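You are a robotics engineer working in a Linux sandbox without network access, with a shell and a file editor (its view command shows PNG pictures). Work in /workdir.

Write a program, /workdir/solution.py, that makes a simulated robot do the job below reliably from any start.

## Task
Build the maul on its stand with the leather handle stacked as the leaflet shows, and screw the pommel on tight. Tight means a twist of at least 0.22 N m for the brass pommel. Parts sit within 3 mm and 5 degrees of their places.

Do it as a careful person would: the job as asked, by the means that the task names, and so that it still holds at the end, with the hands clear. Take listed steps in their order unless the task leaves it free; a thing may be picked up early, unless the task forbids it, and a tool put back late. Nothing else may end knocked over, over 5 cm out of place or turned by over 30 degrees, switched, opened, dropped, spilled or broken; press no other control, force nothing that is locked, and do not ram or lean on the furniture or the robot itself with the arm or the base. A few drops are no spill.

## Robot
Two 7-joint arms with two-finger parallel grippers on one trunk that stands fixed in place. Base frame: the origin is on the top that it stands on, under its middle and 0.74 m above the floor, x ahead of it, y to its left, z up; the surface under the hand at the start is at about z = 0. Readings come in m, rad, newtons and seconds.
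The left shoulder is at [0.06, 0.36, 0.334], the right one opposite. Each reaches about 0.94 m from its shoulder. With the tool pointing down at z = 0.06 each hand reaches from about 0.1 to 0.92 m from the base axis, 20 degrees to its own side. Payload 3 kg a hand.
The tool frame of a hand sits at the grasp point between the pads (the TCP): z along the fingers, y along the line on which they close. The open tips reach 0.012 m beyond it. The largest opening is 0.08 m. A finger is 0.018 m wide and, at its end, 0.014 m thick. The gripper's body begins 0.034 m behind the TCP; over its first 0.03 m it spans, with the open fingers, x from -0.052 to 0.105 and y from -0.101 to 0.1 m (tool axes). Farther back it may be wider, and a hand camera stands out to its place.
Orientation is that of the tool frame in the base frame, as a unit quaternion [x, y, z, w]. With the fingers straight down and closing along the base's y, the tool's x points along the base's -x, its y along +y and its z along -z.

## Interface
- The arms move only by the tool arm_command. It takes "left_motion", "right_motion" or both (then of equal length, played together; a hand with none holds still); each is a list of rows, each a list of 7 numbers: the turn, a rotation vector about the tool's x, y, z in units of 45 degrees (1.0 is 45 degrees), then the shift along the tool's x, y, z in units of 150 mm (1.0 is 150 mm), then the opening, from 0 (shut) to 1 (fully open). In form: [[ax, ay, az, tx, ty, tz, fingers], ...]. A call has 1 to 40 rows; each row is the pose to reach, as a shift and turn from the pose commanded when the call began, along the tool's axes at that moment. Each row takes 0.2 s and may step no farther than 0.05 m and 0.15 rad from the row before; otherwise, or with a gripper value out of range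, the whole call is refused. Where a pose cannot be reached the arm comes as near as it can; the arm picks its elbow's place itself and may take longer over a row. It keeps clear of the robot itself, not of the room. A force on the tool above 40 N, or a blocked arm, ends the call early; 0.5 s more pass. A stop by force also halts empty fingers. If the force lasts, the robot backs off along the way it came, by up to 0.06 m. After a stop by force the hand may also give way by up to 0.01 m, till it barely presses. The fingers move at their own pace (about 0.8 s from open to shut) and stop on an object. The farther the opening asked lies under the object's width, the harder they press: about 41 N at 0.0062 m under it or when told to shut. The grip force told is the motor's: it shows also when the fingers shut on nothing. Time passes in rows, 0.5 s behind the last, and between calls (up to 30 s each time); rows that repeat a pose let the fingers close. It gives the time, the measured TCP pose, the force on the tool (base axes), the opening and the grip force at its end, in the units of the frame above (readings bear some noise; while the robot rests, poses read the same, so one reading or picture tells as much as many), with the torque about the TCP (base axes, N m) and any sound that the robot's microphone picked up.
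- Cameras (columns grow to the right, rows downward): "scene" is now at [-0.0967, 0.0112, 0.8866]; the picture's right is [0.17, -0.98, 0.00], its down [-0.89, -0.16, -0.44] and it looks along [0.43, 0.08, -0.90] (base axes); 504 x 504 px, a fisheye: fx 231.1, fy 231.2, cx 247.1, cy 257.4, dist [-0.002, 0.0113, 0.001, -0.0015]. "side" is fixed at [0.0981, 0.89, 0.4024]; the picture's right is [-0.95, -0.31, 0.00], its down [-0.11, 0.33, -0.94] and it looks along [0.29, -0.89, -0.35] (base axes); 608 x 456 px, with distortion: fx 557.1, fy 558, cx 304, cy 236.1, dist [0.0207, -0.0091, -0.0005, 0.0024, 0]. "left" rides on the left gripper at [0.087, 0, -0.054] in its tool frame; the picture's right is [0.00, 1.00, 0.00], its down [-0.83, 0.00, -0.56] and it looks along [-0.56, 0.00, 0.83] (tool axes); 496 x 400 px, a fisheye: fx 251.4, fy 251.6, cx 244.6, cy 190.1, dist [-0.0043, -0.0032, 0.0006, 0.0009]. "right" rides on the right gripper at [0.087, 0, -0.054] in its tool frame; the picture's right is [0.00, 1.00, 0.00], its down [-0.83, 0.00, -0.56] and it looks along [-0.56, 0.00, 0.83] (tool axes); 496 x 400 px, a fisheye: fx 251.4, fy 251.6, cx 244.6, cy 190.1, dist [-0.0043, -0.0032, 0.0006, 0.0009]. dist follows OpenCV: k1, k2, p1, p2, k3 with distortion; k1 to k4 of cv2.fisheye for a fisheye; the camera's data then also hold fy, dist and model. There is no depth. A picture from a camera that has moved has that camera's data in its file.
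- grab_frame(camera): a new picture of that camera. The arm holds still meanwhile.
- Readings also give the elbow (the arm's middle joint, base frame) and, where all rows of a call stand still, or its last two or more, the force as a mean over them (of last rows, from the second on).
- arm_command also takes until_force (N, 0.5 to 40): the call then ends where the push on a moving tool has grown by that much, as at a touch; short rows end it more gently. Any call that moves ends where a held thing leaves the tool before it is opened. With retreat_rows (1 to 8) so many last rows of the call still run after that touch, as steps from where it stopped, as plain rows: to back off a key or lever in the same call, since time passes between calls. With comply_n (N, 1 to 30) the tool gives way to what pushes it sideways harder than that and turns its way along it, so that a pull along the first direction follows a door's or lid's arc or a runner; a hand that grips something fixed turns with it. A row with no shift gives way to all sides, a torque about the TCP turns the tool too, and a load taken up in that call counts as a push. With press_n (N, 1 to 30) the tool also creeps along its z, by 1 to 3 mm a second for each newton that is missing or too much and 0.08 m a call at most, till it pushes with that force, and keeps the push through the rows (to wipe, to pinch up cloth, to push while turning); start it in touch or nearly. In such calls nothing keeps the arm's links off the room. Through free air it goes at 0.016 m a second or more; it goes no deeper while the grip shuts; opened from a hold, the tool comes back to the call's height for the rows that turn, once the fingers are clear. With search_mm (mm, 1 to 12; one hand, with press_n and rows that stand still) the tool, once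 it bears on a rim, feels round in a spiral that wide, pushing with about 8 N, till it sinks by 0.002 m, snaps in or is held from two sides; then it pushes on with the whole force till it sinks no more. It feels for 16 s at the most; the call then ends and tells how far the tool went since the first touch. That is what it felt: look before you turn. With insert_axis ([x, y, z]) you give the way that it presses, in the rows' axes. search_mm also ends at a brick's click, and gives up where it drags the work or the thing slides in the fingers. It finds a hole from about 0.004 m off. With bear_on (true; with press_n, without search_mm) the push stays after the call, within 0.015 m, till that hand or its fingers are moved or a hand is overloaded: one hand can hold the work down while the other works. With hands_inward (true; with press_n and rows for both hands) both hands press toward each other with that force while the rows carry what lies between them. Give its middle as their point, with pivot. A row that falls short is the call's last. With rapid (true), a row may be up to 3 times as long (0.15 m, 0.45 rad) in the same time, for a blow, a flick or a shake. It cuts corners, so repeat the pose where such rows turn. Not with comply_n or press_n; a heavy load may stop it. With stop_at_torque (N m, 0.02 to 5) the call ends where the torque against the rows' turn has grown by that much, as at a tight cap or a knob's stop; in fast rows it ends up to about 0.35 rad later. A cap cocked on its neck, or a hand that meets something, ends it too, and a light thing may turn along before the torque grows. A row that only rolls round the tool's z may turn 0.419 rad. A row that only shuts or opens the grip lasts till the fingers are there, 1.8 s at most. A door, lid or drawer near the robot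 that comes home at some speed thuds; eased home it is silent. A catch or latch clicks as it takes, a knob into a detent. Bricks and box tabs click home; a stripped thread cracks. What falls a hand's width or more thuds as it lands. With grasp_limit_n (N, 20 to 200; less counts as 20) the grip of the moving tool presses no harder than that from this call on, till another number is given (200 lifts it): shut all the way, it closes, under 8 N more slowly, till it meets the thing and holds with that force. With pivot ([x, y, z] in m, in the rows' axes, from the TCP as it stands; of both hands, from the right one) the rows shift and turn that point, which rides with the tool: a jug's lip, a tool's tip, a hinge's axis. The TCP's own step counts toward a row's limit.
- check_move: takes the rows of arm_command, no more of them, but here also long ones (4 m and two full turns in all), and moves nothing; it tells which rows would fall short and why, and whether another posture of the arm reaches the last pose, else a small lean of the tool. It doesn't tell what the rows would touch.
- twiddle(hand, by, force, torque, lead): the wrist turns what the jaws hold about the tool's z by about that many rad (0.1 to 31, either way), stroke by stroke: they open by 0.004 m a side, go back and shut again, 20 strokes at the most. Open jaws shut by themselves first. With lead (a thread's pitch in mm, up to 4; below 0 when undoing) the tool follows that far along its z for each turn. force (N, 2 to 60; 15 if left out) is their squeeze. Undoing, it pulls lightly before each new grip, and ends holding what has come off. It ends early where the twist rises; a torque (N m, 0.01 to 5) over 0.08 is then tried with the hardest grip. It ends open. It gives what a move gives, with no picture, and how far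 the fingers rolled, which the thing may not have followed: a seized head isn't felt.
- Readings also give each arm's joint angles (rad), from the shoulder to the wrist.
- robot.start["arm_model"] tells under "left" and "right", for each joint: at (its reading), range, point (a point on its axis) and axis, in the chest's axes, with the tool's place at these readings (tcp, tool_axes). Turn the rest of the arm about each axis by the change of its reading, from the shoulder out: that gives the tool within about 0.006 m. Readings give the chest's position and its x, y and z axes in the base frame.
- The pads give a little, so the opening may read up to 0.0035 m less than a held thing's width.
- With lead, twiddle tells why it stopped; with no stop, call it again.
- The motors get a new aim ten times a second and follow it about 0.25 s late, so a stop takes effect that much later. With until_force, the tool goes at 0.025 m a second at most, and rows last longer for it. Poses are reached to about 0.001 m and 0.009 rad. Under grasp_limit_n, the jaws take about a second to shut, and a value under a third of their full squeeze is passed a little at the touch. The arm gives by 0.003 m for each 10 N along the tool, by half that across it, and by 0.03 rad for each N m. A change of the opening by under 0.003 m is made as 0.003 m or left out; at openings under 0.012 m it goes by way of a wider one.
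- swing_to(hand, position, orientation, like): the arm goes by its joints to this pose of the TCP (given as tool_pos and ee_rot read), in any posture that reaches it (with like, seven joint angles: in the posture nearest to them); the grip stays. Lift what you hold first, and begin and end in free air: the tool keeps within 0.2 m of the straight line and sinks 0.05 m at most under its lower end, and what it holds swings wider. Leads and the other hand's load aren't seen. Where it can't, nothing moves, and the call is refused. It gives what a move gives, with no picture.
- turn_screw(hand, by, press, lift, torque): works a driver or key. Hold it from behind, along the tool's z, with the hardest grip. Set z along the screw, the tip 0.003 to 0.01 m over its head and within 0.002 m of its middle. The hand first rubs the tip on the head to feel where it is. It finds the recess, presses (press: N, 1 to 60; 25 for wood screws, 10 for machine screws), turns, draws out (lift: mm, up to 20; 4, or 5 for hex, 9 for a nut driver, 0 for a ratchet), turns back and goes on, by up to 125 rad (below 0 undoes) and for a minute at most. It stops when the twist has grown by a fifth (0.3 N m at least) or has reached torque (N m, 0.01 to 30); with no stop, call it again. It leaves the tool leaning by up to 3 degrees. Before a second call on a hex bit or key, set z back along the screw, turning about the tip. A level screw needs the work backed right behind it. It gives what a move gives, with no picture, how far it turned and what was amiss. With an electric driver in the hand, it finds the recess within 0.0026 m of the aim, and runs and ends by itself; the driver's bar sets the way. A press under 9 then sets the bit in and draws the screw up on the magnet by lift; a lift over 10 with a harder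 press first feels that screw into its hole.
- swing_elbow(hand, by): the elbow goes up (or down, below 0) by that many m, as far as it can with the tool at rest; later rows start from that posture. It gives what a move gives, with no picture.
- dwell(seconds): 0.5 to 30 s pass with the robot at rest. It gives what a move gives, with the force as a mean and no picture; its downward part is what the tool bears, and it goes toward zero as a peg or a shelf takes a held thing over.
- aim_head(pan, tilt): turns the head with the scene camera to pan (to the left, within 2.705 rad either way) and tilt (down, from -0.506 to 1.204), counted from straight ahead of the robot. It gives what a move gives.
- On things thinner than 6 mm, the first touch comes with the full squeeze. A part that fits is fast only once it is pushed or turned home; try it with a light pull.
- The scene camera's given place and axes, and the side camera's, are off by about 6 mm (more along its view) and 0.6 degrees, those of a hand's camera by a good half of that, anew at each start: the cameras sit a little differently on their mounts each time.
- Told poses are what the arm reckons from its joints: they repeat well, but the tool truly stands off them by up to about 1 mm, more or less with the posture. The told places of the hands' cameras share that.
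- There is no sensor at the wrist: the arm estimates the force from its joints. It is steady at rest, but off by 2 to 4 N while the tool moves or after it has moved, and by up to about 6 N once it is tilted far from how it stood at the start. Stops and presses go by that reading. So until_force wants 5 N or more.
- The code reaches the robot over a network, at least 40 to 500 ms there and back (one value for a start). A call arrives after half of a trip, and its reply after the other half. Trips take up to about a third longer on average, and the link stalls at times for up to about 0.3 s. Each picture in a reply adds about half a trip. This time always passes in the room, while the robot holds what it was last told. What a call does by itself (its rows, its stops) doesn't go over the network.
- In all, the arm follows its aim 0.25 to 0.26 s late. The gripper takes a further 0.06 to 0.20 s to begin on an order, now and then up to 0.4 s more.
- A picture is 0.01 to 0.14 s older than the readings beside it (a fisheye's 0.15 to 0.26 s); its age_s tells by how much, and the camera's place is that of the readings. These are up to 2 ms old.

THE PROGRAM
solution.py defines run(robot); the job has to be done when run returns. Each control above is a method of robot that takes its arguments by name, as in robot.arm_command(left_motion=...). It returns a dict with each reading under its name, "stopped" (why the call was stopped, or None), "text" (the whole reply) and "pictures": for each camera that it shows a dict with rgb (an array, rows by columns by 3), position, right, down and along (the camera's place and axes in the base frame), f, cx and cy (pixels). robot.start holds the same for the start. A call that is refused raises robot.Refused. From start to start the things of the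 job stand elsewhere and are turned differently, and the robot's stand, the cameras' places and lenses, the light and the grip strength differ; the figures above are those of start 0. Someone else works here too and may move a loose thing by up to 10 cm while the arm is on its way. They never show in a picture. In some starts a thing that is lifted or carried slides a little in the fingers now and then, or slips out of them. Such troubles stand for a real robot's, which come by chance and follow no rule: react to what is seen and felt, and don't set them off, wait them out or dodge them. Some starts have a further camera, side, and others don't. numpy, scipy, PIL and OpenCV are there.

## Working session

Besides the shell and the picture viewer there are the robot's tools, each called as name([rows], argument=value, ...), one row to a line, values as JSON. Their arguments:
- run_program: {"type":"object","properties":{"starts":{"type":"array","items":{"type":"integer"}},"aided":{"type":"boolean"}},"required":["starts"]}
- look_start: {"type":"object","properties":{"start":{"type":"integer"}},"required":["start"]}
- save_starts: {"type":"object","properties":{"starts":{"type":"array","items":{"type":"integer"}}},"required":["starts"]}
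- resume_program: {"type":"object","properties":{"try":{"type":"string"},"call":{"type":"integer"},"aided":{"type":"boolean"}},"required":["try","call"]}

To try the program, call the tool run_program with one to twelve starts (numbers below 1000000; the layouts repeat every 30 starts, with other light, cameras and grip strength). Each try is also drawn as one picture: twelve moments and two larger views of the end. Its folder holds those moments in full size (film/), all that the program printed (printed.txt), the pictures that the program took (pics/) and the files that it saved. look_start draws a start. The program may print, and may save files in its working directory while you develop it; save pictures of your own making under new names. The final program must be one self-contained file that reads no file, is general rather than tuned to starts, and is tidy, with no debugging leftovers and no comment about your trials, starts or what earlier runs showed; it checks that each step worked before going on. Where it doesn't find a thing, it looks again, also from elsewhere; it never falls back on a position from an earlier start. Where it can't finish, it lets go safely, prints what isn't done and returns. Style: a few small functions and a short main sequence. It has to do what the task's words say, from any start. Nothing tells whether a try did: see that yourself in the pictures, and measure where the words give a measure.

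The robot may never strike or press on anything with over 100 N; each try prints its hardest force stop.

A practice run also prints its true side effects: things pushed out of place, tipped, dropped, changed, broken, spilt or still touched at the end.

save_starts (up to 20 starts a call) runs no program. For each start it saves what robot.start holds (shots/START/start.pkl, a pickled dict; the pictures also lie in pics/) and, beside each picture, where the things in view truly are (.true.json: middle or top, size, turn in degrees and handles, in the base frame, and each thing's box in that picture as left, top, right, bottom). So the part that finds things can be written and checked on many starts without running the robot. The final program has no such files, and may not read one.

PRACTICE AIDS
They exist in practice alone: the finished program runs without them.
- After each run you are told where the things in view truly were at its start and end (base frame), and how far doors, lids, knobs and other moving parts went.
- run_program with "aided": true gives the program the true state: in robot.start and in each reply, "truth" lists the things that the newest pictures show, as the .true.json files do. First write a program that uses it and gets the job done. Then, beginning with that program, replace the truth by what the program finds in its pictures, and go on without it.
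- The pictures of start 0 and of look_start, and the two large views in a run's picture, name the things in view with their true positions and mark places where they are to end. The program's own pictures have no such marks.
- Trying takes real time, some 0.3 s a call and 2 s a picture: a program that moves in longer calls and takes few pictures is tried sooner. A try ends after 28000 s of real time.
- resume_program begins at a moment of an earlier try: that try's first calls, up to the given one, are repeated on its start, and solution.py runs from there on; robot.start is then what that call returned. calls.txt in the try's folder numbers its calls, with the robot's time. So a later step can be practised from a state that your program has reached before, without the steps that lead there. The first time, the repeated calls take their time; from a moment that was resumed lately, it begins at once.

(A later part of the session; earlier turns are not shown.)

```bash
cd /workdir && cat src/a_head.py src/b_view.py src/c_arm.py src/d_room.py
```

```text
"""Build the maul on its stand as the leaflet shows, and screw the pommel on tight."""
from copy import copy
from dataclasses import dataclass, field, replace
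from functools import partial
from itertools import permutations, product

import cv2
import numpy as np
from scipy.spatial.transform import Rotation

UP = np.array([0.0, 0.0, 1.0])
RANDOM = np.random.default_rng(0)


class Trouble(Exception):
    """A step did not work out."""


class Blocked(Trouble):
    """An arm cannot go this way."""


def turn(axis, angle):
    """Rotation matrices about x, y or z (0, 1, 2)."""
    c, s = np.cos(angle), np.sin(angle)
    i, j = (axis + 1) % 3, (axis + 2) % 3
    R = np.zeros(np.shape(angle) + (3, 3))
    R[..., axis, axis], R[..., i, i], R[..., j, j], R[..., j, i], R[..., i, j] = 1, c, c, s, -s
    return R


def tool(yaw, lean=0.0):
    """Fingers down, the camera looking toward yaw; lean swings the fingers back under the camera."""
    return turn(2, yaw) @ turn(1, np.pi + np.asarray(lean))


def wrap(angle, period=2 * np.pi):
    return (angle + period / 2) % period - period / 2


def norm(v):
    return np.linalg.norm(v, axis=-1)


def unit(v):
    return v / (norm(v)[..., None] + 1e-12)


def apply(R, v):
    return np.einsum('...ij,...j->...i', R, v)


def angle_between(A, B):
    return np.arccos((((A * B).sum((-1, -2)) - 1) / 2).clip(-1, 1))


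def pairs(a, b):
    """All pairs of the entries of a and b, as two arrays."""
    i, j = np.indices((len(a), len(b))).reshape(2, -1)
    return np.asarray(a)[i], np.asarray(b)[j]


def balls(a, b, count, radius):
    """A row of balls (x, y, z, radius) from a to b."""
    return np.c_[np.linspace(a, b, count), np.full(count, radius)]


# ---------------------------------------------------------------- pictures

class View:
    """A fisheye picture, with the balls (x, y, z, radius) that hide parts of the scene in it."""

    def __init__(self, picture, screens=np.zeros((0, 4))):
        self.picture, self.screens, self.p, self.mat = picture, screens, np.array(picture['position']), None
        self.R = Rotation.from_matrix(np.array([picture['right'], picture['down'], picture['along']]).T).as_matrix()
        self.fine = cv2.GaussianBlur(cv2.resize(picture['rgb'].astype(np.float32), None, fx=3, fy=3, interpolation=cv2.INTER_CUBIC), None, 1.8)

    def mounted(self, mount):
        """The same picture, its camera shifted and turned in the camera's own axes."""
        view = copy(self)
        view.p, view.R = self.p + self.R @ mount[:3], self.R @ Rotation.from_rotvec(mount[3:]).as_matrix()
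        return view

    def behind(self, screens):
        view = copy(self)
        view.screens = np.r_[self.screens, screens]
        return view

    def project(self, points):
        c, d = self.picture, (points - self.p) @ self.R
        radius = np.hypot(d[..., 0], d[..., 1]) + 1e-12
        angle = np.arctan2(radius, d[..., 2])
        scale = angle * np.polyval([*c['dist'][::-1], 1], angle.clip(0, 1.4) ** 2) / radius
        return d[..., :2] * scale[..., None] * (c['f'], c['fy']) + (c['cx'], c['cy'])

    def shows(self, points):
        """Whether points fall in the picture, clear of its dark corners, of the gripper's body and of the screens."""
        (u, v), (height, width, _) = np.moveaxis(self.project(points), -1, 0), self.picture['rgb'].shape
        seen = np.hypot(u - self.picture['cx'], v - self.picture['cy']) < 0.97 * self.picture['f']
        seen &= (abs(u - width / 2) < width / 2 - 3) & (v > 3) & (v < 0.85 * height)
        rays, ranges = unit(points - self.p), norm(points - self.p)
        for *centre, radius in self.screens:
            depth = rays @ (centre - self.p)
            seen &= (depth < 0) | (depth > ranges) | (norm(centre - self.p) ** 2 - depth ** 2 > radius ** 2)
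        return seen

    def sample(self, pixels):
        """Colours at pixels."""
        flat = (3 * pixels + 1).astype(np.float32).reshape(-1, 2)
        grid = np.zeros((len(flat) // 512 + 1, 512, 2), np.float32)
        grid.reshape(-1, 2)[:len(flat)] = flat
        found = cv2.remap(self.fine, grid, None, cv2.INTER_LINEAR, borderMode=cv2.BORDER_REPLICATE)
        return found.reshape(-1, 3)[:len(flat)].reshape(*pixels.shape[:-1], 3)

    def colours(self, points):
        return self.sample(self.project(points))


def plane(xs, ys, z):
    """A level grid of points, x along its rows."""
    return np.stack([*np.meshgrid(xs, ys, indexing='ij'), np.full((len(xs), len(ys)), z)], -1)


# ---------------------------------------------------------------- arms

UPPER, FORE, ELBOW, WRIST, HAND = 0.316, 0.384, 0.0825, 0.088, 0.207
LINKS = [(0, balls((0, -.07, 0), (0, .07, 0), 3, .062)),
         (1, balls((0, 0, .08), (0, 0, .24), 3, .065)),
         (3, np.r_[balls((0, -.055, 0), (0, .055, 0), 2, .064), balls((-ELBOW, 0, .07), (-ELBOW, 0, .17), 3, .06)]),
         (4, np.r_[balls((0, .07, -.15), (0, .075, 0), 4, .045), balls((0, 0, 0), (0, .03, 0), 2, .055)])]
GRIPPER = np.r_[balls((0, 0, -.24), (0, 0, -.125), 4, .05),
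                balls((0, -.075, -.075), (0, .075, -.075), 5, .033),
                balls((0, -.085, -.052), (0, .085, -.052), 9, .02),
                balls((-.046, -.007, -.05), (-.046, .007, -.05), 2, .008),
                [[.087, 0, -.056, .02], [.055, 0, -.07, .012], [-.032, 0, -.056, .013]]]
TRUNK = [(x, y, radius, top) for y in (-.36, .36) for x, radius, top in
         ((.06, .078, .04), (.06, .066, .11), (.06, .06, .34), (-.02, .095, .11))] + [(-.04, 0, .05, 1.0)]
# The rack's posts, its upper shelves and its contents, as boxes from the bench's far left corner.
RACK = np.array([[(-.48, .018, -1), (-.435, 1, 2)], [(-.07, .018, -1), (0, 1, 2)], [(-.48, .018, .21), (0, 1, 2)], [(-.48, .1, -1), (0, 1, 2)]])
CAMERA, SIGHT = np.array([0.087, 0, -0.054]), np.array([-0.42, 0, 0.907])
YAWS, HEADROOM = np.radians(np.arange(-180, 180, 15)), 0.06
EASY = np.array([0.0, -0.1, 0.0, 2.1, 0.0, 1.1, 0.0])


def fingers(opening):
    """The two fingers as balls in the tool frame."""
    one = np.array([[-.004, .007, .005, .007], [.004, .007, .005, .007], [0, .011, -.007, .01], [0, .016, -.022, .012]])
    one[:, 1] += opening / 2
    return np.r_[one, one * (1, -1, 1, 1)]


def placed(shape, p, R):
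    """Balls given in the frame (p, R), in the base frame."""
    centres = p[..., None, :] + shape[:, :3] @ np.swapaxes(R, -1, -2)
    return np.concatenate([centres, np.broadcast_to(shape[:, 3:], centres.shape[:-1] + (1,))], -1)


def post_gap(body, posts):
    """Least distance from balls to upright cylinders (x, y, radius, top)."""
    posts = np.reshape(posts, (-1, 4))
    side = norm(body[..., None, :2] - posts[:, :2]) - posts[:, 2]
    over = body[..., None, 2] - posts[:, 3]
    gap = np.hypot(side.clip(0), over.clip(0)) + np.maximum(side, over).clip(None, 0) - body[..., None, 3]
    return gap.min((-1, -2), initial=1.0)


def lowest(body):
    return (body[..., 2] - body[..., 3]).min(-1)


def ball_gap(a, b):
    return (norm(a[..., :, None, :3] - b[..., None, :, :3]) - a[..., :, None, 3] - b[..., None, :, 3]).min((-1, -2))


@dataclass
class Room:
    """The bench's edges (walls behind and to the right, a rack to the left) and the leaflet's foot."""
    far: float
    right: float
    left: float
    leaflet: np.ndarray
    leaflet_yaw: float

    def gap(self, body):
        x, y, z, r = np.moveaxis(body, -1, 0)
        deep, wide, _ = np.moveaxis((body[..., :3] - self.leaflet) @ turn(2, self.leaflet_yaw), -1, 0)
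        sheet = np.maximum(0.43 * z - 0.9 * deep, z - 0.285)
        sheet = np.hypot(sheet.clip(0), (abs(wide) - 0.215).clip(0))
        corner = body[..., :3] - (self.far, self.left, 0)
        rack = [norm(np.maximum(low - corner, corner - high).clip(0)) for low, high in RACK]
        return (np.minimum.reduce([self.far - x, y - self.right, sheet, *rack]) - r).min(-1)

    def holds(self, points, margin=0.015):
        """Whether points lie over the open bench."""
        spots = points[..., None, [0, 1, 2, 2]] * (1, 1, 0, 0)
        edge = np.minimum(points[..., 0] + 0.04, self.left - points[..., 1])
        return np.minimum.reduce([self.gap(spots), post_gap(spots, TRUNK), edge]) > margin

    def hides(self, eye, points):
        """Whether the leaflet stands between an eye and the points."""
        eye, points = [(v - self.leaflet) @ turn(2, self.leaflet_yaw) for v in (eye, points)]
        near, far = eye @ (-0.9, 0, 0.43), points @ (-0.9, 0, 0.43)
        crossing = eye + (points - eye) * (near / (near - far))[..., None]
        return (near * far < 0) & (abs(crossing[..., 1]) < 0.215) & (crossing[..., 2] < 0.285)

    def grid(self, z, middle=(0, 0), reach=1.0):
        """Points over the bench at a height, within reach of a middle."""
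        low, high = np.maximum(np.subtract(middle, reach), (-0.04, self.right)), np.minimum(np.add(middle, reach), (self.far, self.left))
        return plane(np.arange(low[0], high[0], CELL), np.arange(low[1], high[1], CELL), z)


class Arm:
    """One arm: its readings, its kinematics and its moves."""

    def __init__(self, shop, side):
        model = shop.readings['arm_model'][side]
        self.shop, self.side = shop, side
        self.shoulder = np.add(model['point'][0], shop.readings['chest position'])
        self.limits = np.array(model['range']).T
        self.sign = np.where(np.arange(7) % 2, 1.0, np.sign(model['axis'][0][2]))
        self.opening, self.held, self.mount = 0.08, None, np.zeros(6)
        postures = self.postures(self.shoulder * (1, 0.9, 1) + (0.37, 0, 0.09), tool(0.0, 0.3))
        self.rest = postures[np.nanargmin(norm(postures - EASY))]

    p = property(lambda self: np.array(self.read('tool_pos')))
    R = property(lambda self: Rotation.from_quat(self.read('ee_rot')).as_matrix())
    q = property(lambda self: np.array(self.read('joint angles')))
    load = property(lambda self: self.held.balls() if self.held else np.zeros((0, 4)))
    other = property(lambda self: self.shop.left if self.side == 'right' else self.shop.right)

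    def read(self, name):
        return self.shop.readings[f'{self.side}_{name}']

    def frames(self, q):
        """Place and axes of each link; the last is the tool."""
        steps = [(0, 0, 0), (0, 0, 0), (0, 0, UPPER), (ELBOW, 0, 0), (-ELBOW, 0, FORE), (0, 0, 0), (-WRIST, 0, HAND)]
        p, R, out = self.shoulder, np.eye(3), []
        for k, step in enumerate(steps):
            p, R = p + R @ np.array(step, float), R @ turn(1 if k % 2 else 2, q[..., k] * self.sign[k])
            out.append((np.broadcast_to(p, R.shape[:-1]), R))
        return out

    def body(self, q, hand=None):
        """The arm and its load as balls; the left arm is the mirror image of the right one."""
        frames = self.frames(q)
        hand = np.r_[fingers(self.read('width')), self.load] if hand is None else hand
        shapes = [(k, shape * (1, self.sign[0], 1, 1)) for k, shape in LINKS] + [(6, np.r_[GRIPPER, hand])]
        return np.concatenate([placed(shape, *frames[k]) for k, shape in shapes], -2)

    def postures(self, p, R):
        """Joint angles for each tool pose, over a sweep of the last joint; NaN where there are none."""
        u7 = np.linspace(*self.limits[:, 6], 48) * self.sign[6]
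        R6 = R[..., None, :, :] @ turn(2, -u7)
        v = apply(np.swapaxes(R6, -1, -2), (p - self.shoulder)[..., None, :]) - (-WRIST, 0, HAND)
        a, b = np.hypot(UPPER, ELBOW), np.hypot(FORE, ELBOW)
        with np.errstate(invalid='ignore'):
            u4 = np.arccos((norm(v) ** 2 - a * a - b * b) / (2 * a * b)) + np.arcsin(ELBOW / a) + np.arcsin(ELBOW / b)
            v4 = turn(1, -u4) @ np.array([ELBOW, 0, UPPER]) + (-ELBOW, 0, FORE)
            bend = np.arccos(v4[..., 2] / np.hypot(v[..., 0], v[..., 2]))
        out = []
        for wrist in (1, -1):
            u6 = wrap(wrist * bend - np.arctan2(v[..., 0], v[..., 2]) - 1.3) + 1.3
            w = apply(turn(1, u6), v)
            u5 = wrap(np.arctan2(0, v4[..., 0]) - np.arctan2(w[..., 1], w[..., 0]))
            M = R6 @ turn(1, -u6) @ turn(2, -u5) @ turn(1, -u4)
            for s in (1, -1):
                u1, u3 = np.arctan2(s * M[..., 1, 2], s * M[..., 0, 2]), np.arctan2(s * M[..., 2, 1], -s * M[..., 2, 0])
                u2 = s * np.arccos(M[..., 2, 2].clip(-1, 1))
                out.append(np.stack([u1, u2, u3, u4, u5, u6, u7 + 0 * u1], -1) * self.sign)
        q = np.concatenate(out, -2)
        q[~((self.slack(q) > 0.04) & (abs(q[..., 4]) < 2.2) & (q[..., 3] > 0.55))] = np.nan
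        return q

    def follow(self, q, p, R, steps=8):
        """The postures that a straight move from q to a pose goes through: the joints turn as little as they can."""
        path = []
        for left in range(steps, 0, -1):
            places, axes = (np.stack(part, q.ndim - 1) for part in zip(*self.frames(q)))
            spin = apply(axes, np.eye(3)[2 - np.arange(7) % 2]) * self.sign[:, None]
            slope = np.concatenate([np.cross(spin, places[..., -1:, :] - places), spin], -1)
            error = [p - places[..., -1, :], Rotation.from_matrix(R @ np.swapaxes(axes[..., -1, :, :], -1, -2)).as_rotvec()]
            q = q + apply(slope, apply(np.linalg.inv(np.swapaxes(slope, -1, -2) @ slope + 1e-6 * np.eye(6)), np.concatenate(error, -1))) / left
            path.append(q := q.clip(*self.limits))

    def slack(self, q):
        return np.minimum(q - self.limits[0], self.limits[1] - q).min(-1)

    def clearance(self, q, posts, other, hand=None):
        """Room to spare (m) from the furniture, the robot itself and the given things."""
        body = self.body(q, hand)
        return np.minimum.reduce([
            self.shop.room.gap(body[..., 3:, :]) - 0.012,
            lowest(body),
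            post_gap(body[..., 6:, :], TRUNK) - 0.039,
            ball_gap(body[..., :6, :], body[..., 11:, :]) - 0.025,
            ball_gap(body[..., 3:, :], self.other.body(other)) - 0.02,
            post_gap(body[..., 6:, :], posts) - 0.004])

    def choose(self, p, R, shifts=(), posts=None, hand=None, cost=0.0, least=-0.005, straight=False):
        """Rank tool poses by how well the arm takes them up and goes on to the shifted ones: (cost, index, posture)."""
        posts = self.shop.posts() if posts is None else posts
        q = self.follow(np.tile(self.q, (len(R), 1)), p, R)[-1, :, None] if straight else self.postures(p, R)
        index, sweep = np.nonzero(~np.isnan(q).any(-1))
        q, stops = [q[index, sweep]], np.array([(p + shift)[index] for shift in [0.0, *shifts]])
        for stop in stops[1:]:
            q.append(self.follow(q[-1], stop, R[index], 4)[-1])
        q = np.array(q)
        good = ((self.slack(q) > 0.03) & (norm(self.frames(q)[-1][0] - stops) < 0.002)).all(0)
        q, index = q[:, good], index[good]
        cost = (np.broadcast_to(cost, len(R))[index] + (q[0] - EASY) ** 2 @ (.1, .1, .25, .05, .25, .1, .06)
                + 6 * (0.3 - np.minimum(self.slack(q), q[..., 5]).min(0)).clip(0) + 0.1 * abs(q[0] - self.q).max(-1)
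                + 10 * (abs(q - q[0]).max((0, -1)) - 0.5).clip(0) + self.shop.unrest * RANDOM.random(len(R))[index])
        ranked, order = [], np.argsort(cost)
        for batch in np.array_split(order, len(order) // 150 + 1):
            if len(batch) == 0 or len(ranked) > 20 and cost[batch[0]] > sorted(c for c, _, _ in ranked)[10]:
                break
            spare = self.clearance(q[:, batch], posts, self.other.rest, hand).min(0)
            ranked += [(cost[k] + 60 * max(0.02 - s, 0) + 1000 * max(-s, 0), index[k], q[0, k]) for k, s in zip(batch, spare) if s > least]
        return sorted(ranked, key=lambda choice: choice[0])

    def passable(self, a, b, posts, margin):
        """Whether the straight swing between two postures is clear, stays near the tool's line and does not dip."""
        path = np.linspace(a, b, int(abs(a - b).max() / 0.03) + 3)
        tcp, low = self.frames(path)[-1][0], lowest(self.body(path))
        if norm(tcp - np.linspace(tcp[0], tcp[-1], len(tcp))).max() > 0.15 or low.min() < min(low[0], low[-1], HEADROOM) - 0.008:
            return False
        spare = self.clearance(path, posts, self.other.q)
        wanted = [min(spare[end], 0.004) - 0.002 + 10 * margin * norm(tcp - tcp[end]) for end in (0, -1)]
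        return (spare >= np.min(wanted, 0).clip(None, margin)).all() and tcp[:, 2].min() > min(tcp[0, 2], tcp[-1, 2]) - 0.03

    def route(self, goal, margin):
        """Postures to swing through to the goal, by two trees that grow toward each other; none if there is no way."""
        start, posts = self.q, self.shop.posts()

        def free(a, b):
            return self.passable(a, b, posts, margin)

        def shortened(way):
            ahead = next((k for k in range(len(way) - 1, 1, -1) if free(way[0], way[k])), 1)
            return way[:1] + shortened(way[ahead:]) if len(way) > 2 else way
        if free(start, goal):
            return [goal]
        aims = start + RANDOM.beta(0.7, 0.7, (600, 1)) * (goal - start)
        aims += RANDOM.random((600, 1)) ** 2 * (self.rest - aims) + RANDOM.normal(0, np.linspace(0.15, 1.2, 600)[:, None], aims.shape)
        trees, ways = ([[start]], [[goal]]), []
        for k, aim in enumerate(aims.clip(self.limits[0] + 0.05, self.limits[1] - 0.05)):
            near = min(trees[k % 2], key=lambda branch: norm(branch[-1] - aim))
            node = near[-1] + unit(aim - near[-1]) * min(norm(aim - near[-1]), RANDOM.uniform(0.3, 1.2))
            if len(ways) < 6 and lowest(self.body(node)) > HEADROOM and self.clearance(node, posts, self.other.q) > margin and free(near[-1], node):
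                trees[k % 2].append(near + [node])
                meeting = min(trees[1 - k % 2], key=lambda branch: norm(branch[-1] - node))
                if free(node, meeting[-1]):
                    ways.append(shortened(meeting + [node] + near[::-1] if k % 2 else near + [node] + meeting[::-1]))
        return min(ways, key=lambda way: (norm(np.diff(way, axis=0)) + 0.3).sum(), default=[])[1:]

    def swing_straight(self, q):
        """One swing to a posture, or two shorter ones if that is refused."""
        p, R = self.frames(q)[-1]
        try:
            self.shop.call('swing_to', hand=self.side, position=p.tolist(), like=q.tolist(),
                           orientation=Rotation.from_matrix(R).as_quat().tolist())
        except Blocked:
            if abs(q - self.q).max() < 0.35:
                raise
            self.swing_straight((self.q + q) / 2)
            self.swing_straight(q)
        if norm(self.body(self.q) - self.body(q)).max() > 0.06:
            raise Blocked(f'the {self.side} arm stopped on its way')

    def swing(self, goal):
        if norm(self.body(self.q) - self.body(goal)).max() < 0.01:
            return
        way = self.route(goal, 0.016) or self.route(goal, 0.008) or self.route(goal, 0.002)
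        if not way:
            raise Blocked(f'no free way for the {self.side} arm')
        for q in way:
            self.swing_straight(q)

    def take_up(self, choices):
        """Swing to the first of the ranked choices that can be reached, and let the arm settle; gives its index."""
        self.other.swing(self.other.rest)
        for _, index, q in choices[:1] + choices[3:30:9]:
            try:
                self.swing(q)
                self.shop.call('dwell', seconds=0.5)
                return index
            except Blocked as trouble:
                print(trouble)
        raise Trouble(f'the {self.side} arm cannot get there')

    def move(self, p, R=None, step=0.025, **options):
        """Straight toward a pose nearby, as far as the arm stays off the furniture; tells whether the tool got there."""
        R = self.R if R is None else R
        gaps = self.shop.room.gap(self.body(np.r_[[self.q], self.follow(self.q, p, R)], GRIPPER)[:, 3:])
        share = np.cumprod(gaps[1:] > min(gaps[0] - 0.001, 0.005)).mean()
        shift, spin = share * self.R.T @ (p - self.p), share * Rotation.from_matrix(self.R.T @ R).as_rotvec()
        count = int(np.clip(np.ceil(max(norm(shift) / step, norm(spin) / 0.12)), 1, 39))
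        parts = [*np.arange(1, count + 1) / count, 1.0]
        rows = [np.r_[k * spin / (np.pi / 4), k * shift / 0.15, self.opening / 0.08].tolist() for k in parts]
        NOTE('guard', share, gaps) if share < 1 else None
        self.shop.call('arm_command', **{f'{self.side}_motion': rows}, **options)
        return norm(self.p - p) < 0.003 and angle_between(self.R, R) < 0.05

    def reach(self, p, R=None, **options):
        if not self.move(p, R, **options):
            raise Trouble(f'the {self.side} hand fell short')

    def grip(self, opening):
        """Open or shut the fingers; gives the opening they come to."""
        self.opening, self.held = opening, None
        self.shop.call('arm_command', **{f'{self.side}_motion': [[0.0] * 6 + [opening / 0.08]]})
        return self.read('width')

    def look(self):
        hand = placed(fingers(self.read('width') + 0.002) * (1, 1, 1, 1.2), self.p, self.R)
        picture = self.shop.robot.grab_frame(camera=self.side)['pictures'][self.side]
        view = View(picture, np.r_[hand, self.body(self.q)[:6], self.other.body(self.other.q)]).mounted(self.mount)
        bench = self.shop.room.grid(0.0)[::5, ::5]
        view.mat = mat_colour(view.colours(bench[view.behind(placed(self.load, self.p, self.R)).shows(bench)]))
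        return view

    def look_at(self, point, distance, wish=None):
        """Bring the camera to that distance from a point, near a wished yaw and lean, and take a picture."""
        yaws, leans = pairs(YAWS, (-0.15, 0.0, 0.25, 0.5, 0.75) if wish else (0.25, 0.45, 0.65))
        cost = 4 * wrap(yaws - wish[0]) ** 2 + 12 * (leans - wish[1]) ** 2 if wish else 0.0
        R = tool(yaws, leans)
        self.take_up(self.choose(point - R @ (CAMERA + distance * SIGHT), R, cost=cost))
        return self.look()


def hue(rgb):
    """Red over green and blue over green, in logs: the same in light and shade."""
    log = np.log(rgb.clip(0) + 4)
    return log[..., ::2] - log[..., 1:2]


def mat_colour(rgb):
    """The colour of the bench's green mat among the given colours."""
    rgb = rgb.reshape(-1, 3)
    greenness = -hue(rgb).max(-1) - 0.5 * hue(rgb).sum(-1)
    return np.median(rgb[greenness > np.percentile(greenness, 92) - 0.12], 0)


def trace_room(views):
    """The bench's edges and the leaflet's foot, from pictures that show the whole mat between them."""
    grid = plane(np.arange(0.0, 0.95, 0.004), np.arange(-0.95, 0.95, 0.004), 0.0)
    weights = np.array([view.shows(grid) / norm(view.p - grid) ** 4 for view in views])[..., None]
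    green = views[0].mat
    rgb = green * (weights * [view.colours(grid) / view.mat for view in views]).sum(0) / (weights.sum(0) + 1e-6)
    tint = hue(rgb) - hue(green)
    mat = cv2.morphologyEx((norm(tint) < 0.13).astype(np.uint8), cv2.MORPH_OPEN, np.ones((5, 5)))
    xs, ys = grid[mat.sum(1) > 30, 0, 0], grid[0, mat.sum(0) > 20, 1]
    if len(xs) < 100 or len(ys) < 200:
        raise Trouble('the bench is not in view')
    paper = (rgb[..., 2] > 1.3 * green[2]) & (tint[..., 0] > 0.13) & (tint[..., 1] > -0.12)
    return Room(xs.max(), ys.min(), ys.max(), *find_leaflet(grid, paper.astype(np.float32) - mat))


def find_room(robot):
    """A first idea of the room from the head's camera; the head is turned till it sees the bench."""
    view = View(robot.start['pictures']['scene'])
    for pan in (0.0, 0.3, -0.3):
        view.mat = mat_colour(view.colours(plane(np.arange(0.0, 0.7, 0.004), np.arange(-0.55, 0.55, 0.004), 0.0)))
        try:
            return trace_room([view])
        except Trouble:
            robot.aim_head(pan=pan, tilt=1.1)
            view = View(robot.grab_frame(camera='scene')['pictures']['scene'])
    raise Trouble('the bench is not in view')


def find_leaflet(grid, paper):
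    """The middle and the yaw of the straight edge where the mat gives way to paper."""
    best = (-1.0,)
    for yaw in np.radians(np.arange(-24, 25, 2)):
        spun = (grid - (0.5, 0, 0)) @ turn(2, -yaw) + (0.5, 0, 0)
        cells = ((spun - grid[0, 0]) / 0.004)[..., 1::-1].astype(np.float32)
        strip = cv2.blur(cv2.remap(paper, cells, None, cv2.INTER_LINEAR), (105, 3))
        foot = (np.roll(strip, -2, 0) - np.roll(strip, 2, 0)) * (abs(grid[..., 0] - 0.5) < 0.16) * (abs(grid[..., 1]) < 0.4)
        best = max(best, (foot.max(), yaw, *spun.reshape(-1, 3)[foot.argmax()]))
    return np.array(best[2:]), best[1]
```

```bash
cd /workdir && cat src/e_fit.py src/f_find.py src/g_shop.py
```

```text
# ---------------------------------------------------------------- fitting shapes to pictures

def circle(angles):
    return np.stack([np.cos(angles), np.sin(angles), 0 * angles], -1)


def outline(shape, eye):
    """Points and directions of the edges that an eye sees on prisms (radius, bottom, top, sides) along z."""
    points, along = [], []
    for radius, bottom, top, sides in shape:
        count = 48 if radius > 0.01 else 24
        angles = (np.arange(count) + 0.5) * 2 * np.pi / count
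        facing = angles - wrap(angles, 2 * np.pi / sides) if sides else angles
        rim = circle(angles) * (radius / np.cos(angles - facing))[:, None]
        front = ((eye - rim) * circle(facing)).sum(-1) > 0
        for z, open_to_view in {bottom: eye[2] < bottom, top: eye[2] > top}.items():
            seen = front & (top > bottom) | open_to_view
            points.append(rim[seen] + z * UP)
            along.append(circle(facing[seen] + np.pi / 2))
        if not sides and norm(eye[:2]) > radius:
            grazing = np.arctan2(eye[1], eye[0]) + np.array([-1, 1]) * np.arccos(radius / norm(eye[:2]))
            heights = np.arange(bottom + 0.002, top - 0.001, 0.004)
            points.append((radius * circle(grazing) + heights[:, None, None] * UP).reshape(-1, 3))
            along.append(np.tile(UP, (2 * len(heights), 1)))
    points, along = np.concatenate(points), np.concatenate(along)
    ray, seen = eye - points, np.ones(len(points), bool)
    nearest = -(points[:, :2] * ray[:, :2]).sum(-1) / (norm(ray[:, :2]) ** 2 + 1e-12)
    for radius, bottom, top, _ in shape:
        enter, leave = np.sort(([[bottom], [top]] - points[:, 2]) / (ray[:, 2] + 1e-12), 0).clip(0, 1)
        passing = points[:, :2] + nearest.clip(enter, leave)[:, None] * ray[:, :2]
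        seen &= (leave - enter < 1e-4) | (norm(passing) > radius - 3e-4)
    return points[seen], along[seen]


def contour(view, shape, p, R):
    """The shape's visible edge points in its own frame, and the edges' normals in the picture."""
    points, along = outline(shape, R.T @ (view.p - p))
    seen = view.shows(p + points @ R.T)
    points, along = points[seen], along[seen]
    tangent = unit(view.project(p + (points + 1e-4 * along) @ R.T) - view.project(p + points @ R.T))
    return points, tangent[:, ::-1] * (1, -1)


def contrast(view, pixels, normals):
    """How strongly the colour changes across an edge, from 0 toward 1."""
    a, b = view.sample(pixels + 0.8 * normals), view.sample(pixels - 0.8 * normals)
    step = norm(a - b) / np.sqrt(norm(a + b) + 60)
    return step / (step + 1.2)


def matches(view, shape, p, R, reach):
    """For each edge point: its normal, where the picture's edge lies along that, and how much it counts."""
    points, normals = contour(view, shape, p, R)
    pixels, offsets = view.project(p + points @ R.T), np.linspace(-reach, reach, 21)
    strength = contrast(view, pixels[:, None] + offsets[:, None] * normals[:, None], normals[:, None])
    before, middle, after = strength[:, :-2], strength[:, 1:-1], strength[:, 2:]
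    merit = middle * (middle > before) * (middle >= after) * (1 - 0.5 * (offsets[1:-1] / reach) ** 2)
    best = np.arange(len(points)), merit.argmax(1)
    between = 0.5 * (after - before)[best] / (2 * middle - after - before)[best].clip(1e-6)
    offset = offsets[1:-1][best[1]] + between.clip(-0.5, 0.5) * reach / 10
    return points, normals, (pixels * normals).sum(-1) + offset, merit[best]


def misses(view, found, p, R):
    points, normals, targets, _ = found
    return (view.project(p + points @ R.T) * normals).sum(-1) - targets


def adjust(model, shape, spread, reaches, first=None):
    """Numbers x, each about as large as its spread, that lay the shape on the edges; model(x) gives views, p and R."""
    x = np.zeros(len(spread))
    for reach in reaches:
        views, p, R = model(x * spread)
        found, first = first or [matches(view, shape, p, R, reach) for view in views], None
        merit = np.concatenate([f[3] for f in found])

        def errors(x):
            views, p, R = model(x * spread)
            return np.concatenate([misses(view, f, p, R) for view, f in zip(views, found)])
        error, dx = errors(x), np.zeros(len(x))
        slope = np.array([errors(x + 0.01 * e) - error if s else 0 * error for e, s in zip(np.eye(len(x)), spread)]) * 100
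        for _ in range(6):
            weight = merit / (1 + ((error + dx @ slope) / (0.3 * reach)) ** 2) * 2 / reach
            dx = -np.linalg.solve((slope * weight) @ slope.T + np.eye(len(x)), slope @ (weight * error) + x)
        x = x + dx
    return x * spread


def moved(p, R, x, axes=np.eye(3), pivot=0.0):
    """A pose shifted along the given axes, and turned about them at a pivot that lies that far up its z."""
    turned = Rotation.from_rotvec(axes @ x[3:6]).as_matrix() @ R
    return p + axes @ x[:3] + pivot * (R - turned)[:, 2], turned


def support(views, shape, p, R, shifts=np.zeros((1, 3))):
    """Mean contrast along the shape's edges, for each shift of it."""
    total, count = np.zeros(len(shifts)), 5
    for view in views:
        points, normals = contour(view, shape, p, R)
        total += contrast(view, view.project(p + points @ R.T + shifts[:, None]), normals).sum(-1)
        count += len(points)
    return total / count


# ---------------------------------------------------------------- finding things

def ring(height):
    return [(0.0165, 0.0, height, 0), (0.0055, height, height, 0)]


# Colours against the mat's: hue and brightness, then their spreads.
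COLOURS = {'mat': (0, 0, 0, .07, .07, .6), 'wood': (.33, -.16, .4, .045, .045, .5), 'blue': (-.03, .23, -.2, .08, .06, .5),
           'natural': (.46, -.2, .55, .04, .045, .45), 'tan': (.75, -.37, .1, .1, .16, .45), 'red': (1.2, .02, .2, .15, .08, .4),
           'turquoise': (-.66, .11, .08, .15, .06, .4), 'brass': (.41, -.62, .35, .06, .12, .6), 'black': (.24, .1, -.8, .07, .07, .25),
           'steel': (.18, .14, .45, .05, .04, .4), 'white': (.21, .045, .72, .04, .04, .3)}
# Each kind's colour and its prisms; one without height is a mere outline.
KINDS = {'stand': ('blue', [(0.0425, 0.025, 0.025, 0), (0.0225, 0.025, 0.025, 6)]),
         'rod': ('brass', [(0.022, 0.0, 0.009, 6), (0.005, 0.009, 0.205, 0), (0.004, 0.207, 0.207, 0)]),
         'head': ('white', [(0.0275, 0.0, 0.069, 0), (0.0055, 0.07, 0.07, 0)]),
         'bolster': ('brass', [(0.021, 0.0, 0.0075, 0), (0.0055, 0.011, 0.011, 0)]),
         'pommel': ('brass', [(0.018, 0.0, 0.016, 0)]),
         'washer': ('steel', ring(0.003)),
         **{f'{colour} disc': (colour, ring(0.0118)) for colour in ('black', 'tan', 'natural')},
         **{f'{colour} spacer': (colour, ring(0.005)) for colour in ('turquoise', 'red')}}
# Height, inner and outer radius and least score of the colour patches unlike a disc's.
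PATCHES = {'white': (0.07, 0.007, 0.025, 0.25), 'brass': (0.017, 0.0, 0.018, 0.15), 'blue': (0.018, 0.044, 0.056, 0.25)}
ROD_WIDTHS = {'shaft': 0.01, 'neck': 0.01, 'rim': 0.048, 'faces': 0.009}
BOARD, PEG, CELL = 0.009, 0.017, 0.002


@dataclass(eq=False)
class Thing:
    """Something on the bench: the middle of its underside, its axes and how well it was seen."""
    kind: str
    p: np.ndarray
    R: np.ndarray = field(default_factory=lambda: np.eye(3))
    score: float = 0.0
    extra: tuple = ()
    taken_by: str = 'shaft'

    colour = property(lambda self: KINDS[self.kind][0])
    shape = property(lambda self: [*KINDS[self.kind][1], *self.extra])
    radius = property(lambda self: self.shape[0][0])
    width = property(lambda self: ROD_WIDTHS[self.taken_by] if self.kind == 'rod' else 2 * self.radius)
    height = property(lambda self: self.shape[-1][2])
    axis = property(lambda self: self.R[:, 2])
    tilt = property(lambda self: np.arccos(self.R[2, 2].clip(-1, 1)))
    top = property(lambda self: self.p + self.height * self.axis)
    lies = property(lambda self: self.tilt > 0.8)

    def balls(self):
        return np.concatenate([balls(self.p + low * self.axis, self.p + high * self.axis, 2 + int((high - low) / 0.015), radius)
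                               for radius, low, high, _ in self.shape if high > low])

    def posts(self):
        x, y, z, radius = self.balls().T
        return np.c_[x, y, radius, z + radius * np.sin(self.tilt)]

    def within(self, p, R):
        """The thing, given in the base frame, in the frame (p, R)."""
        return replace(self, p=R.T @ (self.p - p), R=R.T @ self.R)

    def out_of(self, p, R):
        """The thing, given in the frame (p, R), in the base frame."""
        return replace(self, p=p + R @ self.p, R=R @ self.R)


def colour_gaps(view, rgb):
    """How far colours in a picture lie from each named one; glare counts as steel and as white."""
    table = np.array(list(COLOURS.values()), np.float32)
    features = np.concatenate([hue(rgb) - hue(view.mat), np.log((rgb.max(-1, keepdims=True) + 4).clip(1) / (view.mat[1] + 4))], -1)
    gaps = sum(((features[..., k, None] - table[:, k]) / table[:, 3 + k]) ** 2 for k in range(3))
    return np.where((rgb.min(-1, keepdims=True) > 225) & np.isin(list(COLOURS), ('steel', 'white')), 0, gaps)


def colour_maps(views, room, grid):
    """For each colour, the share of the views that show it at the grid's points; and where any view sees."""
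    votes, weights = np.zeros(grid.shape[:2] + (len(COLOURS),), np.float32), np.zeros(grid.shape[:2], np.float32)
    for view in views:
        seen = (unit(view.p - grid)[..., 2] > 0.5) & ~room.hides(view.p, grid)
        seen[seen] = view.shows(grid[seen])
        gaps = colour_gaps(view, view.colours(grid[seen]))
        weight = (view.p[2] / norm(view.p - grid[seen])) ** 4
        votes[seen] += weight[:, None] * (gaps <= gaps.min(-1, keepdims=True).clip(0, 16))
        weights[seen] += weight
    return dict(zip(COLOURS, np.moveaxis(votes, -1, 0) / (weights + 1e-6))), weights > 0


def sightings(views, room, colours, middle=(0, 0), reach=1.0):
    """For each colour, its patches of a part's size with bare bench around them: (score, point), the best first."""
    cells = np.arange(-45, 46) * CELL
    radius, maps, found = np.hypot(*np.meshgrid(cells, cells)), {}, {}
    for colour in colours:
        z, inner, outer, least = PATCHES.get(colour, (0.017, 0.006, 0.016, 0.3))
        grid = room.grid(z, middle, reach)
        if z not in maps:
            maps[z] = *colour_maps(views, room, grid), room.holds(grid)
        shares, seen, allowed = maps[z]
        inside, around = (inner <= radius) & (radius < outer), abs(radius - 1.35 * outer - 0.005) < 0.004
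        clutter = 0.5 + 0.5 * seen - shares['mat'] - shares['wood'] + shares[colour]
        score = cv2.filter2D(shares[colour], -1, inside / inside.sum()) - 0.6 * cv2.filter2D(clutter, -1, around / around.sum())
        score, found[colour] = cv2.GaussianBlur(score, None, 1) * allowed, []
        while score.max() > least and len(found[colour]) < 5:
            point = grid.reshape(-1, 3)[score.argmax()]
            found[colour].append((score.max(), point))
            score[norm(grid - point) < 1.9 * outer] = 0
    return found


def refine(views, thing, spread, axes=np.eye(3), pivot=0.0, reaches=(4, 3, 2, 1.5)):
    """The thing, its pose adjusted to the pictures' edges within the given spreads of shift and turn."""
    x = adjust(lambda x: (views, *moved(thing.p, thing.R, x, axes, pivot)), thing.shape, np.array(spread), reaches)
    p, R = moved(thing.p, thing.R, x, axes, pivot)
    return replace(thing, p=p, R=R, score=support(views, thing.shape, p, R)[0])


def best_shift(views, thing, reach, step, axes=np.eye(3)):
    """The thing, shifted along the first two axes to where the pictures bear it out best."""
    steps = np.arange(-reach, reach + 1e-6, step)
    shifts = plane(steps, steps, 0.0).reshape(-1, 3) @ axes.T
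    scores = support(views, thing.shape, thing.p, thing.R, shifts)
    return replace(thing, p=thing.p + shifts[scores.argmax()], score=scores.max())


def best(things):
    return max(things, key=lambda thing: thing.score)


def ranked(things):
    return sorted(things, key=lambda thing: -thing.score)


def fit_rod(views, rod):
    """The rod whose brass foot was seen near its place, standing or lying."""
    guesses = [replace(rod, p=np.r_[rod.p[:2], z], R=turn(2, yaw)) for z in (0.0, BOARD, RIM) for yaw in np.radians([0, 20, 40])]
    middle, across = np.r_[rod.p[:2], 0.023], np.linspace(-0.009, 0.009, 13)[:, None]
    for tilt in np.radians([88, 95, 103, 111]):
        lying = [replace(rod, p=middle - 0.0045 * R[:, 2], R=R) for R in turn(2, np.radians(np.arange(0, 360, 3))) @ turn(1, tilt)]
        guesses += ranked(replace(g, score=support(views, g.shape[1:], g.p, g.R, across * g.R[:, 1]).max()) for g in lying)[:2]
    guesses = ranked(best_shift(views, guess, 0.012, 0.0015) for guess in guesses)
    return best(refine(views, guess, [.004, .004, .002, .05, .05, .2]) for guess in guesses[:5])


def fit_stand(views, stand):
    guesses = [replace(stand, p=np.r_[stand.p[:2], 0.0], R=turn(2, yaw)) for yaw in np.radians(np.arange(0, 60, 10))]
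    return refine(views, best(best_shift(views, guess, 0.009, 0.0015) for guess in guesses), [.004, .004, 0, 0, 0, .1])


def fit_part(views, part, ground):
    """A round part whose top was seen near its place: flat on the mat, a board or a peg, or leaning on an edge."""
    eye = views[0].p
    step = norm(eye - part.p) / 170

    def guess(R, lift):
        top = eye + (part.p - eye) * (eye[2] - lift - part.height * R[2, 2]) / (eye[2] - part.p[2])
        return best_shift(views, replace(part, p=top - part.height * R[:, 2], R=R), 8 * step, step)
    flat = best(refine(views, guess(np.eye(3), z), [.002, .002, .001, .01, .01, 0]) for z in (0.0, BOARD, PEG))
    leaning = ranked(guess(turn(2, yaw) @ turn(1, tilt), part.radius * np.sin(tilt)) for yaw in YAWS[::3] for tilt in (0.28, 0.5))
    leaning = best(refine(views, guess, [.003, .003, .003, .15, .15, 0]) for guess in leaning[:4])
    at_edge = np.ptp(ground(leaning.p + (part.radius + 0.003) * circle(YAWS))) > 0
    return leaning if leaning.tilt > 0.0035 / part.radius and leaning.score > flat.score + (0.01 if at_edge else 0.06) else flat


def fit(shop, views, thing):
    """The thing as the nearest pictures show it, close to its given place."""
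    views = sorted((view for view in views if view.shows(thing.p[None])[0]), key=lambda view: norm(view.p - thing.p))[:3]
    fitter = {'rod': fit_rod, 'stand': fit_stand}.get(thing.kind, partial(fit_part, ground=shop.ground))
    return fitter(views, thing) if views else thing


# ---------------------------------------------------------------- the bench and what is on it

LEAFLET = ['rod', 'head', 'bolster', 'black disc', 'turquoise spacer', 'tan disc', 'natural disc', 'red spacer', 'tan disc',
           'red spacer', 'natural disc', 'tan disc', 'turquoise spacer', 'black disc', 'washer', 'pommel']
SOCKET, RIM, TIP, PITCH = 0.018, 0.025, 0.225, 0.0015
TWIST = 0.22 + 0.15  # what is asked for, and the most that the wrist's reading may be off


class Shop:
    """The robot, and what it knows of the bench."""

    def __init__(self, robot):
        self.robot, self.readings = robot, dict(robot.start)
        self.room = find_room(robot)
        self.arms = self.left, self.right = Arm(self, 'left'), Arm(self, 'right')
        self.maul, self.level, self.built, self.screwed = Thing('stand', np.zeros(3)), SOCKET, [], 0.0
        self.loose, self.surveyed, self.heights, self.bare, self.unrest = [], False, None, None, 0

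    def call(self, name, **arguments):
        try:
            reply = getattr(self.robot, name)(**arguments)
        except self.robot.Refused as refusal:
            raise Blocked(str(refusal)) from None
        self.readings.update(reply)
        for arm in self.arms:
            if arm.held and arm.read('width') < 0.6 * arm.held.width:
                kind, arm.held = arm.held.kind, None
                raise Trouble(f'the {kind} slipped out of the fingers')
        return reply

    def posts(self, but=None):
        """Upright cylinders that hold all things on the bench."""
        x, y, _ = self.maul.p
        maul = [(x, y, 0.06, RIM), (x, y, 0.028, self.level), (x, y, 0.006, TIP if self.built else RIM)]
        if not self.surveyed:
            return np.array([(0.35, 0.0, 1.0, TIP)])
        return np.concatenate([thing.posts() for thing in self.loose if thing is not but] + [maul] * (but is not self.maul) + [np.zeros((0, 4))])

    def cells(self, points):
        """Where points lie in the maps of the bench."""
        cells = ((points[..., :2] - self.room.grid(0.0)[0, 0, :2]) / CELL).round().astype(int).clip(0, np.subtract(self.heights.shape, 1))
        return cells[..., 0], cells[..., 1]

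    def ground(self, points):
        return self.heights[self.cells(points)]

    def add(self, kind):
        """Note that a part has come to rest on the maul."""
        prisms = [(radius, self.level + low, self.level + high, sides) for radius, low, high, sides in KINDS[kind][1]]
        self.maul = replace(self.maul, extra=(*self.maul.extra, *prisms))
        self.level = prisms[0 if kind == 'rod' else -1][2]
        self.built.append(kind)

    def chart(self, views):
        """Map the heights of the boards and the stand, and how far the bare mat reaches round each place."""
        grid = self.room.grid(BOARD)
        shares = colour_maps(views, self.room, grid)[0]
        self.heights = np.zeros(grid.shape[:2], np.float32)
        for colour, height, area in (('wood', BOARD, 2500), ('blue', RIM, 1000)):
            patches = cv2.morphologyEx((shares[colour] > 0.5).astype(np.uint8), cv2.MORPH_OPEN, np.ones((3, 3)))
            for edge in cv2.findContours(patches, cv2.RETR_EXTERNAL, cv2.CHAIN_APPROX_SIMPLE)[0]:
                if cv2.contourArea(edge) > area:
                    cv2.fillConvexPoly(self.heights, cv2.convexHull(edge), height)
        self.heights = cv2.dilate(self.heights, np.ones((3, 3)))
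        bare = cv2.morphologyEx((shares['mat'] > 0.5).astype(np.uint8), cv2.MORPH_CLOSE, np.ones((4, 4)))
        self.bare = CELL * cv2.distanceTransform(bare, cv2.DIST_L2, 3)

    def take_stock(self, views):
        """Find the stand and the parts that are still loose."""
        stands = sightings(views, self.room, ['blue'])['blue']
        if not stands:
            raise Trouble('the stand is not in view')
        self.maul = fit(self, views, replace(self.maul, p=stands[0][1]))
        views = [view.behind(self.maul.balls()) for view in views] if self.built else views
        self.chart(views)
        wanted = LEAFLET[len(self.built):]
        self.loose = []
        for colour, found in sightings(views, self.room, {KINDS[kind][0] for kind in wanted}).items():
            kinds = [kind for kind in wanted if KINDS[kind][0] == colour]
            found = [(score, point) for score, point in found if not self.built or norm((point - self.maul.p)[:2]) > 0.05][:len(kinds) + 1]
            fits = [{kind: fit(self, views, Thing(kind, point)) for kind in set(kinds)} for _, point in found]
            merit = [{kind: thing.score + 0.3 * score for kind, thing in one.items()} for one, (score, _) in zip(fits, found)]
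            slots = kinds + [None] * (len(found) - len(kinds))
            chosen = max(permutations(slots, len(found)), key=lambda order: sum(m.get(kind, 0) for m, kind in zip(merit, order)))
            self.loose += [replace(one[kind], score=m[kind]) for one, m, kind in zip(fits, merit, chosen) if kind]
        self.surveyed = True


def raise_hands(shop):
    """Draw the hands straight up from the work, and bring the arms to rest."""
    for arm in shop.arms:
        if arm.p[2] < TIP + 0.05:
            arm.move(np.r_[arm.p[:2], TIP + 0.06])
    for arm in shop.arms:
        arm.swing(arm.rest)


def survey(shop, offset=0.0):
    """Look the whole bench over with the hands' cameras; gives each arm's pictures."""
    left, right = shop.room.left, shop.room.right
    aims = {shop.left: [(0.5, left - 0.22), (0.3, left - 0.13), (0.3, left - 0.42)],
            shop.right: [(0.33, right + 0.22), (0.17, -0.14), (0.4, right + 0.48), (0.58, right + 0.22)]}
    shop.surveyed = False
    views = {arm: [arm.look_at(np.r_[point + offset * RANDOM.normal(size=2), 0.0], 0.39) for point in aims[arm]] for arm in shop.arms}
    shop.take_stock(sum(views.values(), []))
    return views


def agree_on(stand, views):
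    """The shift and turn of their camera on its mount that make pictures agree on the stand."""
    def model(x):
        return [view.mounted(x[6:]) for view in views], *moved(stand.p, stand.R, x)
    alone = [fit_stand([view], best_shift([view], stand, 0.018, 0.0012)) for view in views]
    first = [matches(view, stand.shape, one.p, stand.R, 3) for view, one in zip(views, alone)]
    x = adjust(model, stand.shape, np.array([.006, .006, .001, 0, 0, .08] + [.003] * 3 + [.006] * 3), (6, 4, 3, 2, 1.5, 1.5), first)
    return x[6:], replace(stand, **dict(zip('pR', model(x)[1:])))


def calibrate(shop, arm, views):
    """Find how a hand's camera sits on its mount, from the stand seen from several sides; gives the pictures put right."""
    sign = np.sign(arm.shoulder[1])
    close = [arm.look_at(shop.maul.p + RIM * UP, 0.18, (-sign * yaw, lean)) for yaw, lean in ((1.5, 0.0), (0.5, 0.75), (-0.7, 0.0), (0.3, -0.15))]
    mount, stand = agree_on(shop.maul, close + views)
    scores = [support([view.mounted(mount)], stand.shape, stand.p, stand.R)[0] for view in close]
    NOTE('calib', arm.side, mount * 1e3, stand, scores)
    if min(scores) < 0.4:
        raise Trouble('the pictures of the stand do not agree')
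    arm.mount += mount
    return [view.mounted(mount) for view in views]


def prepare(shop):
    views = survey(shop)
    views = sum((calibrate(shop, arm, views[arm]) for arm in shop.arms[::-1]), [])
    shop.room = trace_room(views)
    shop.take_stock(views)
```

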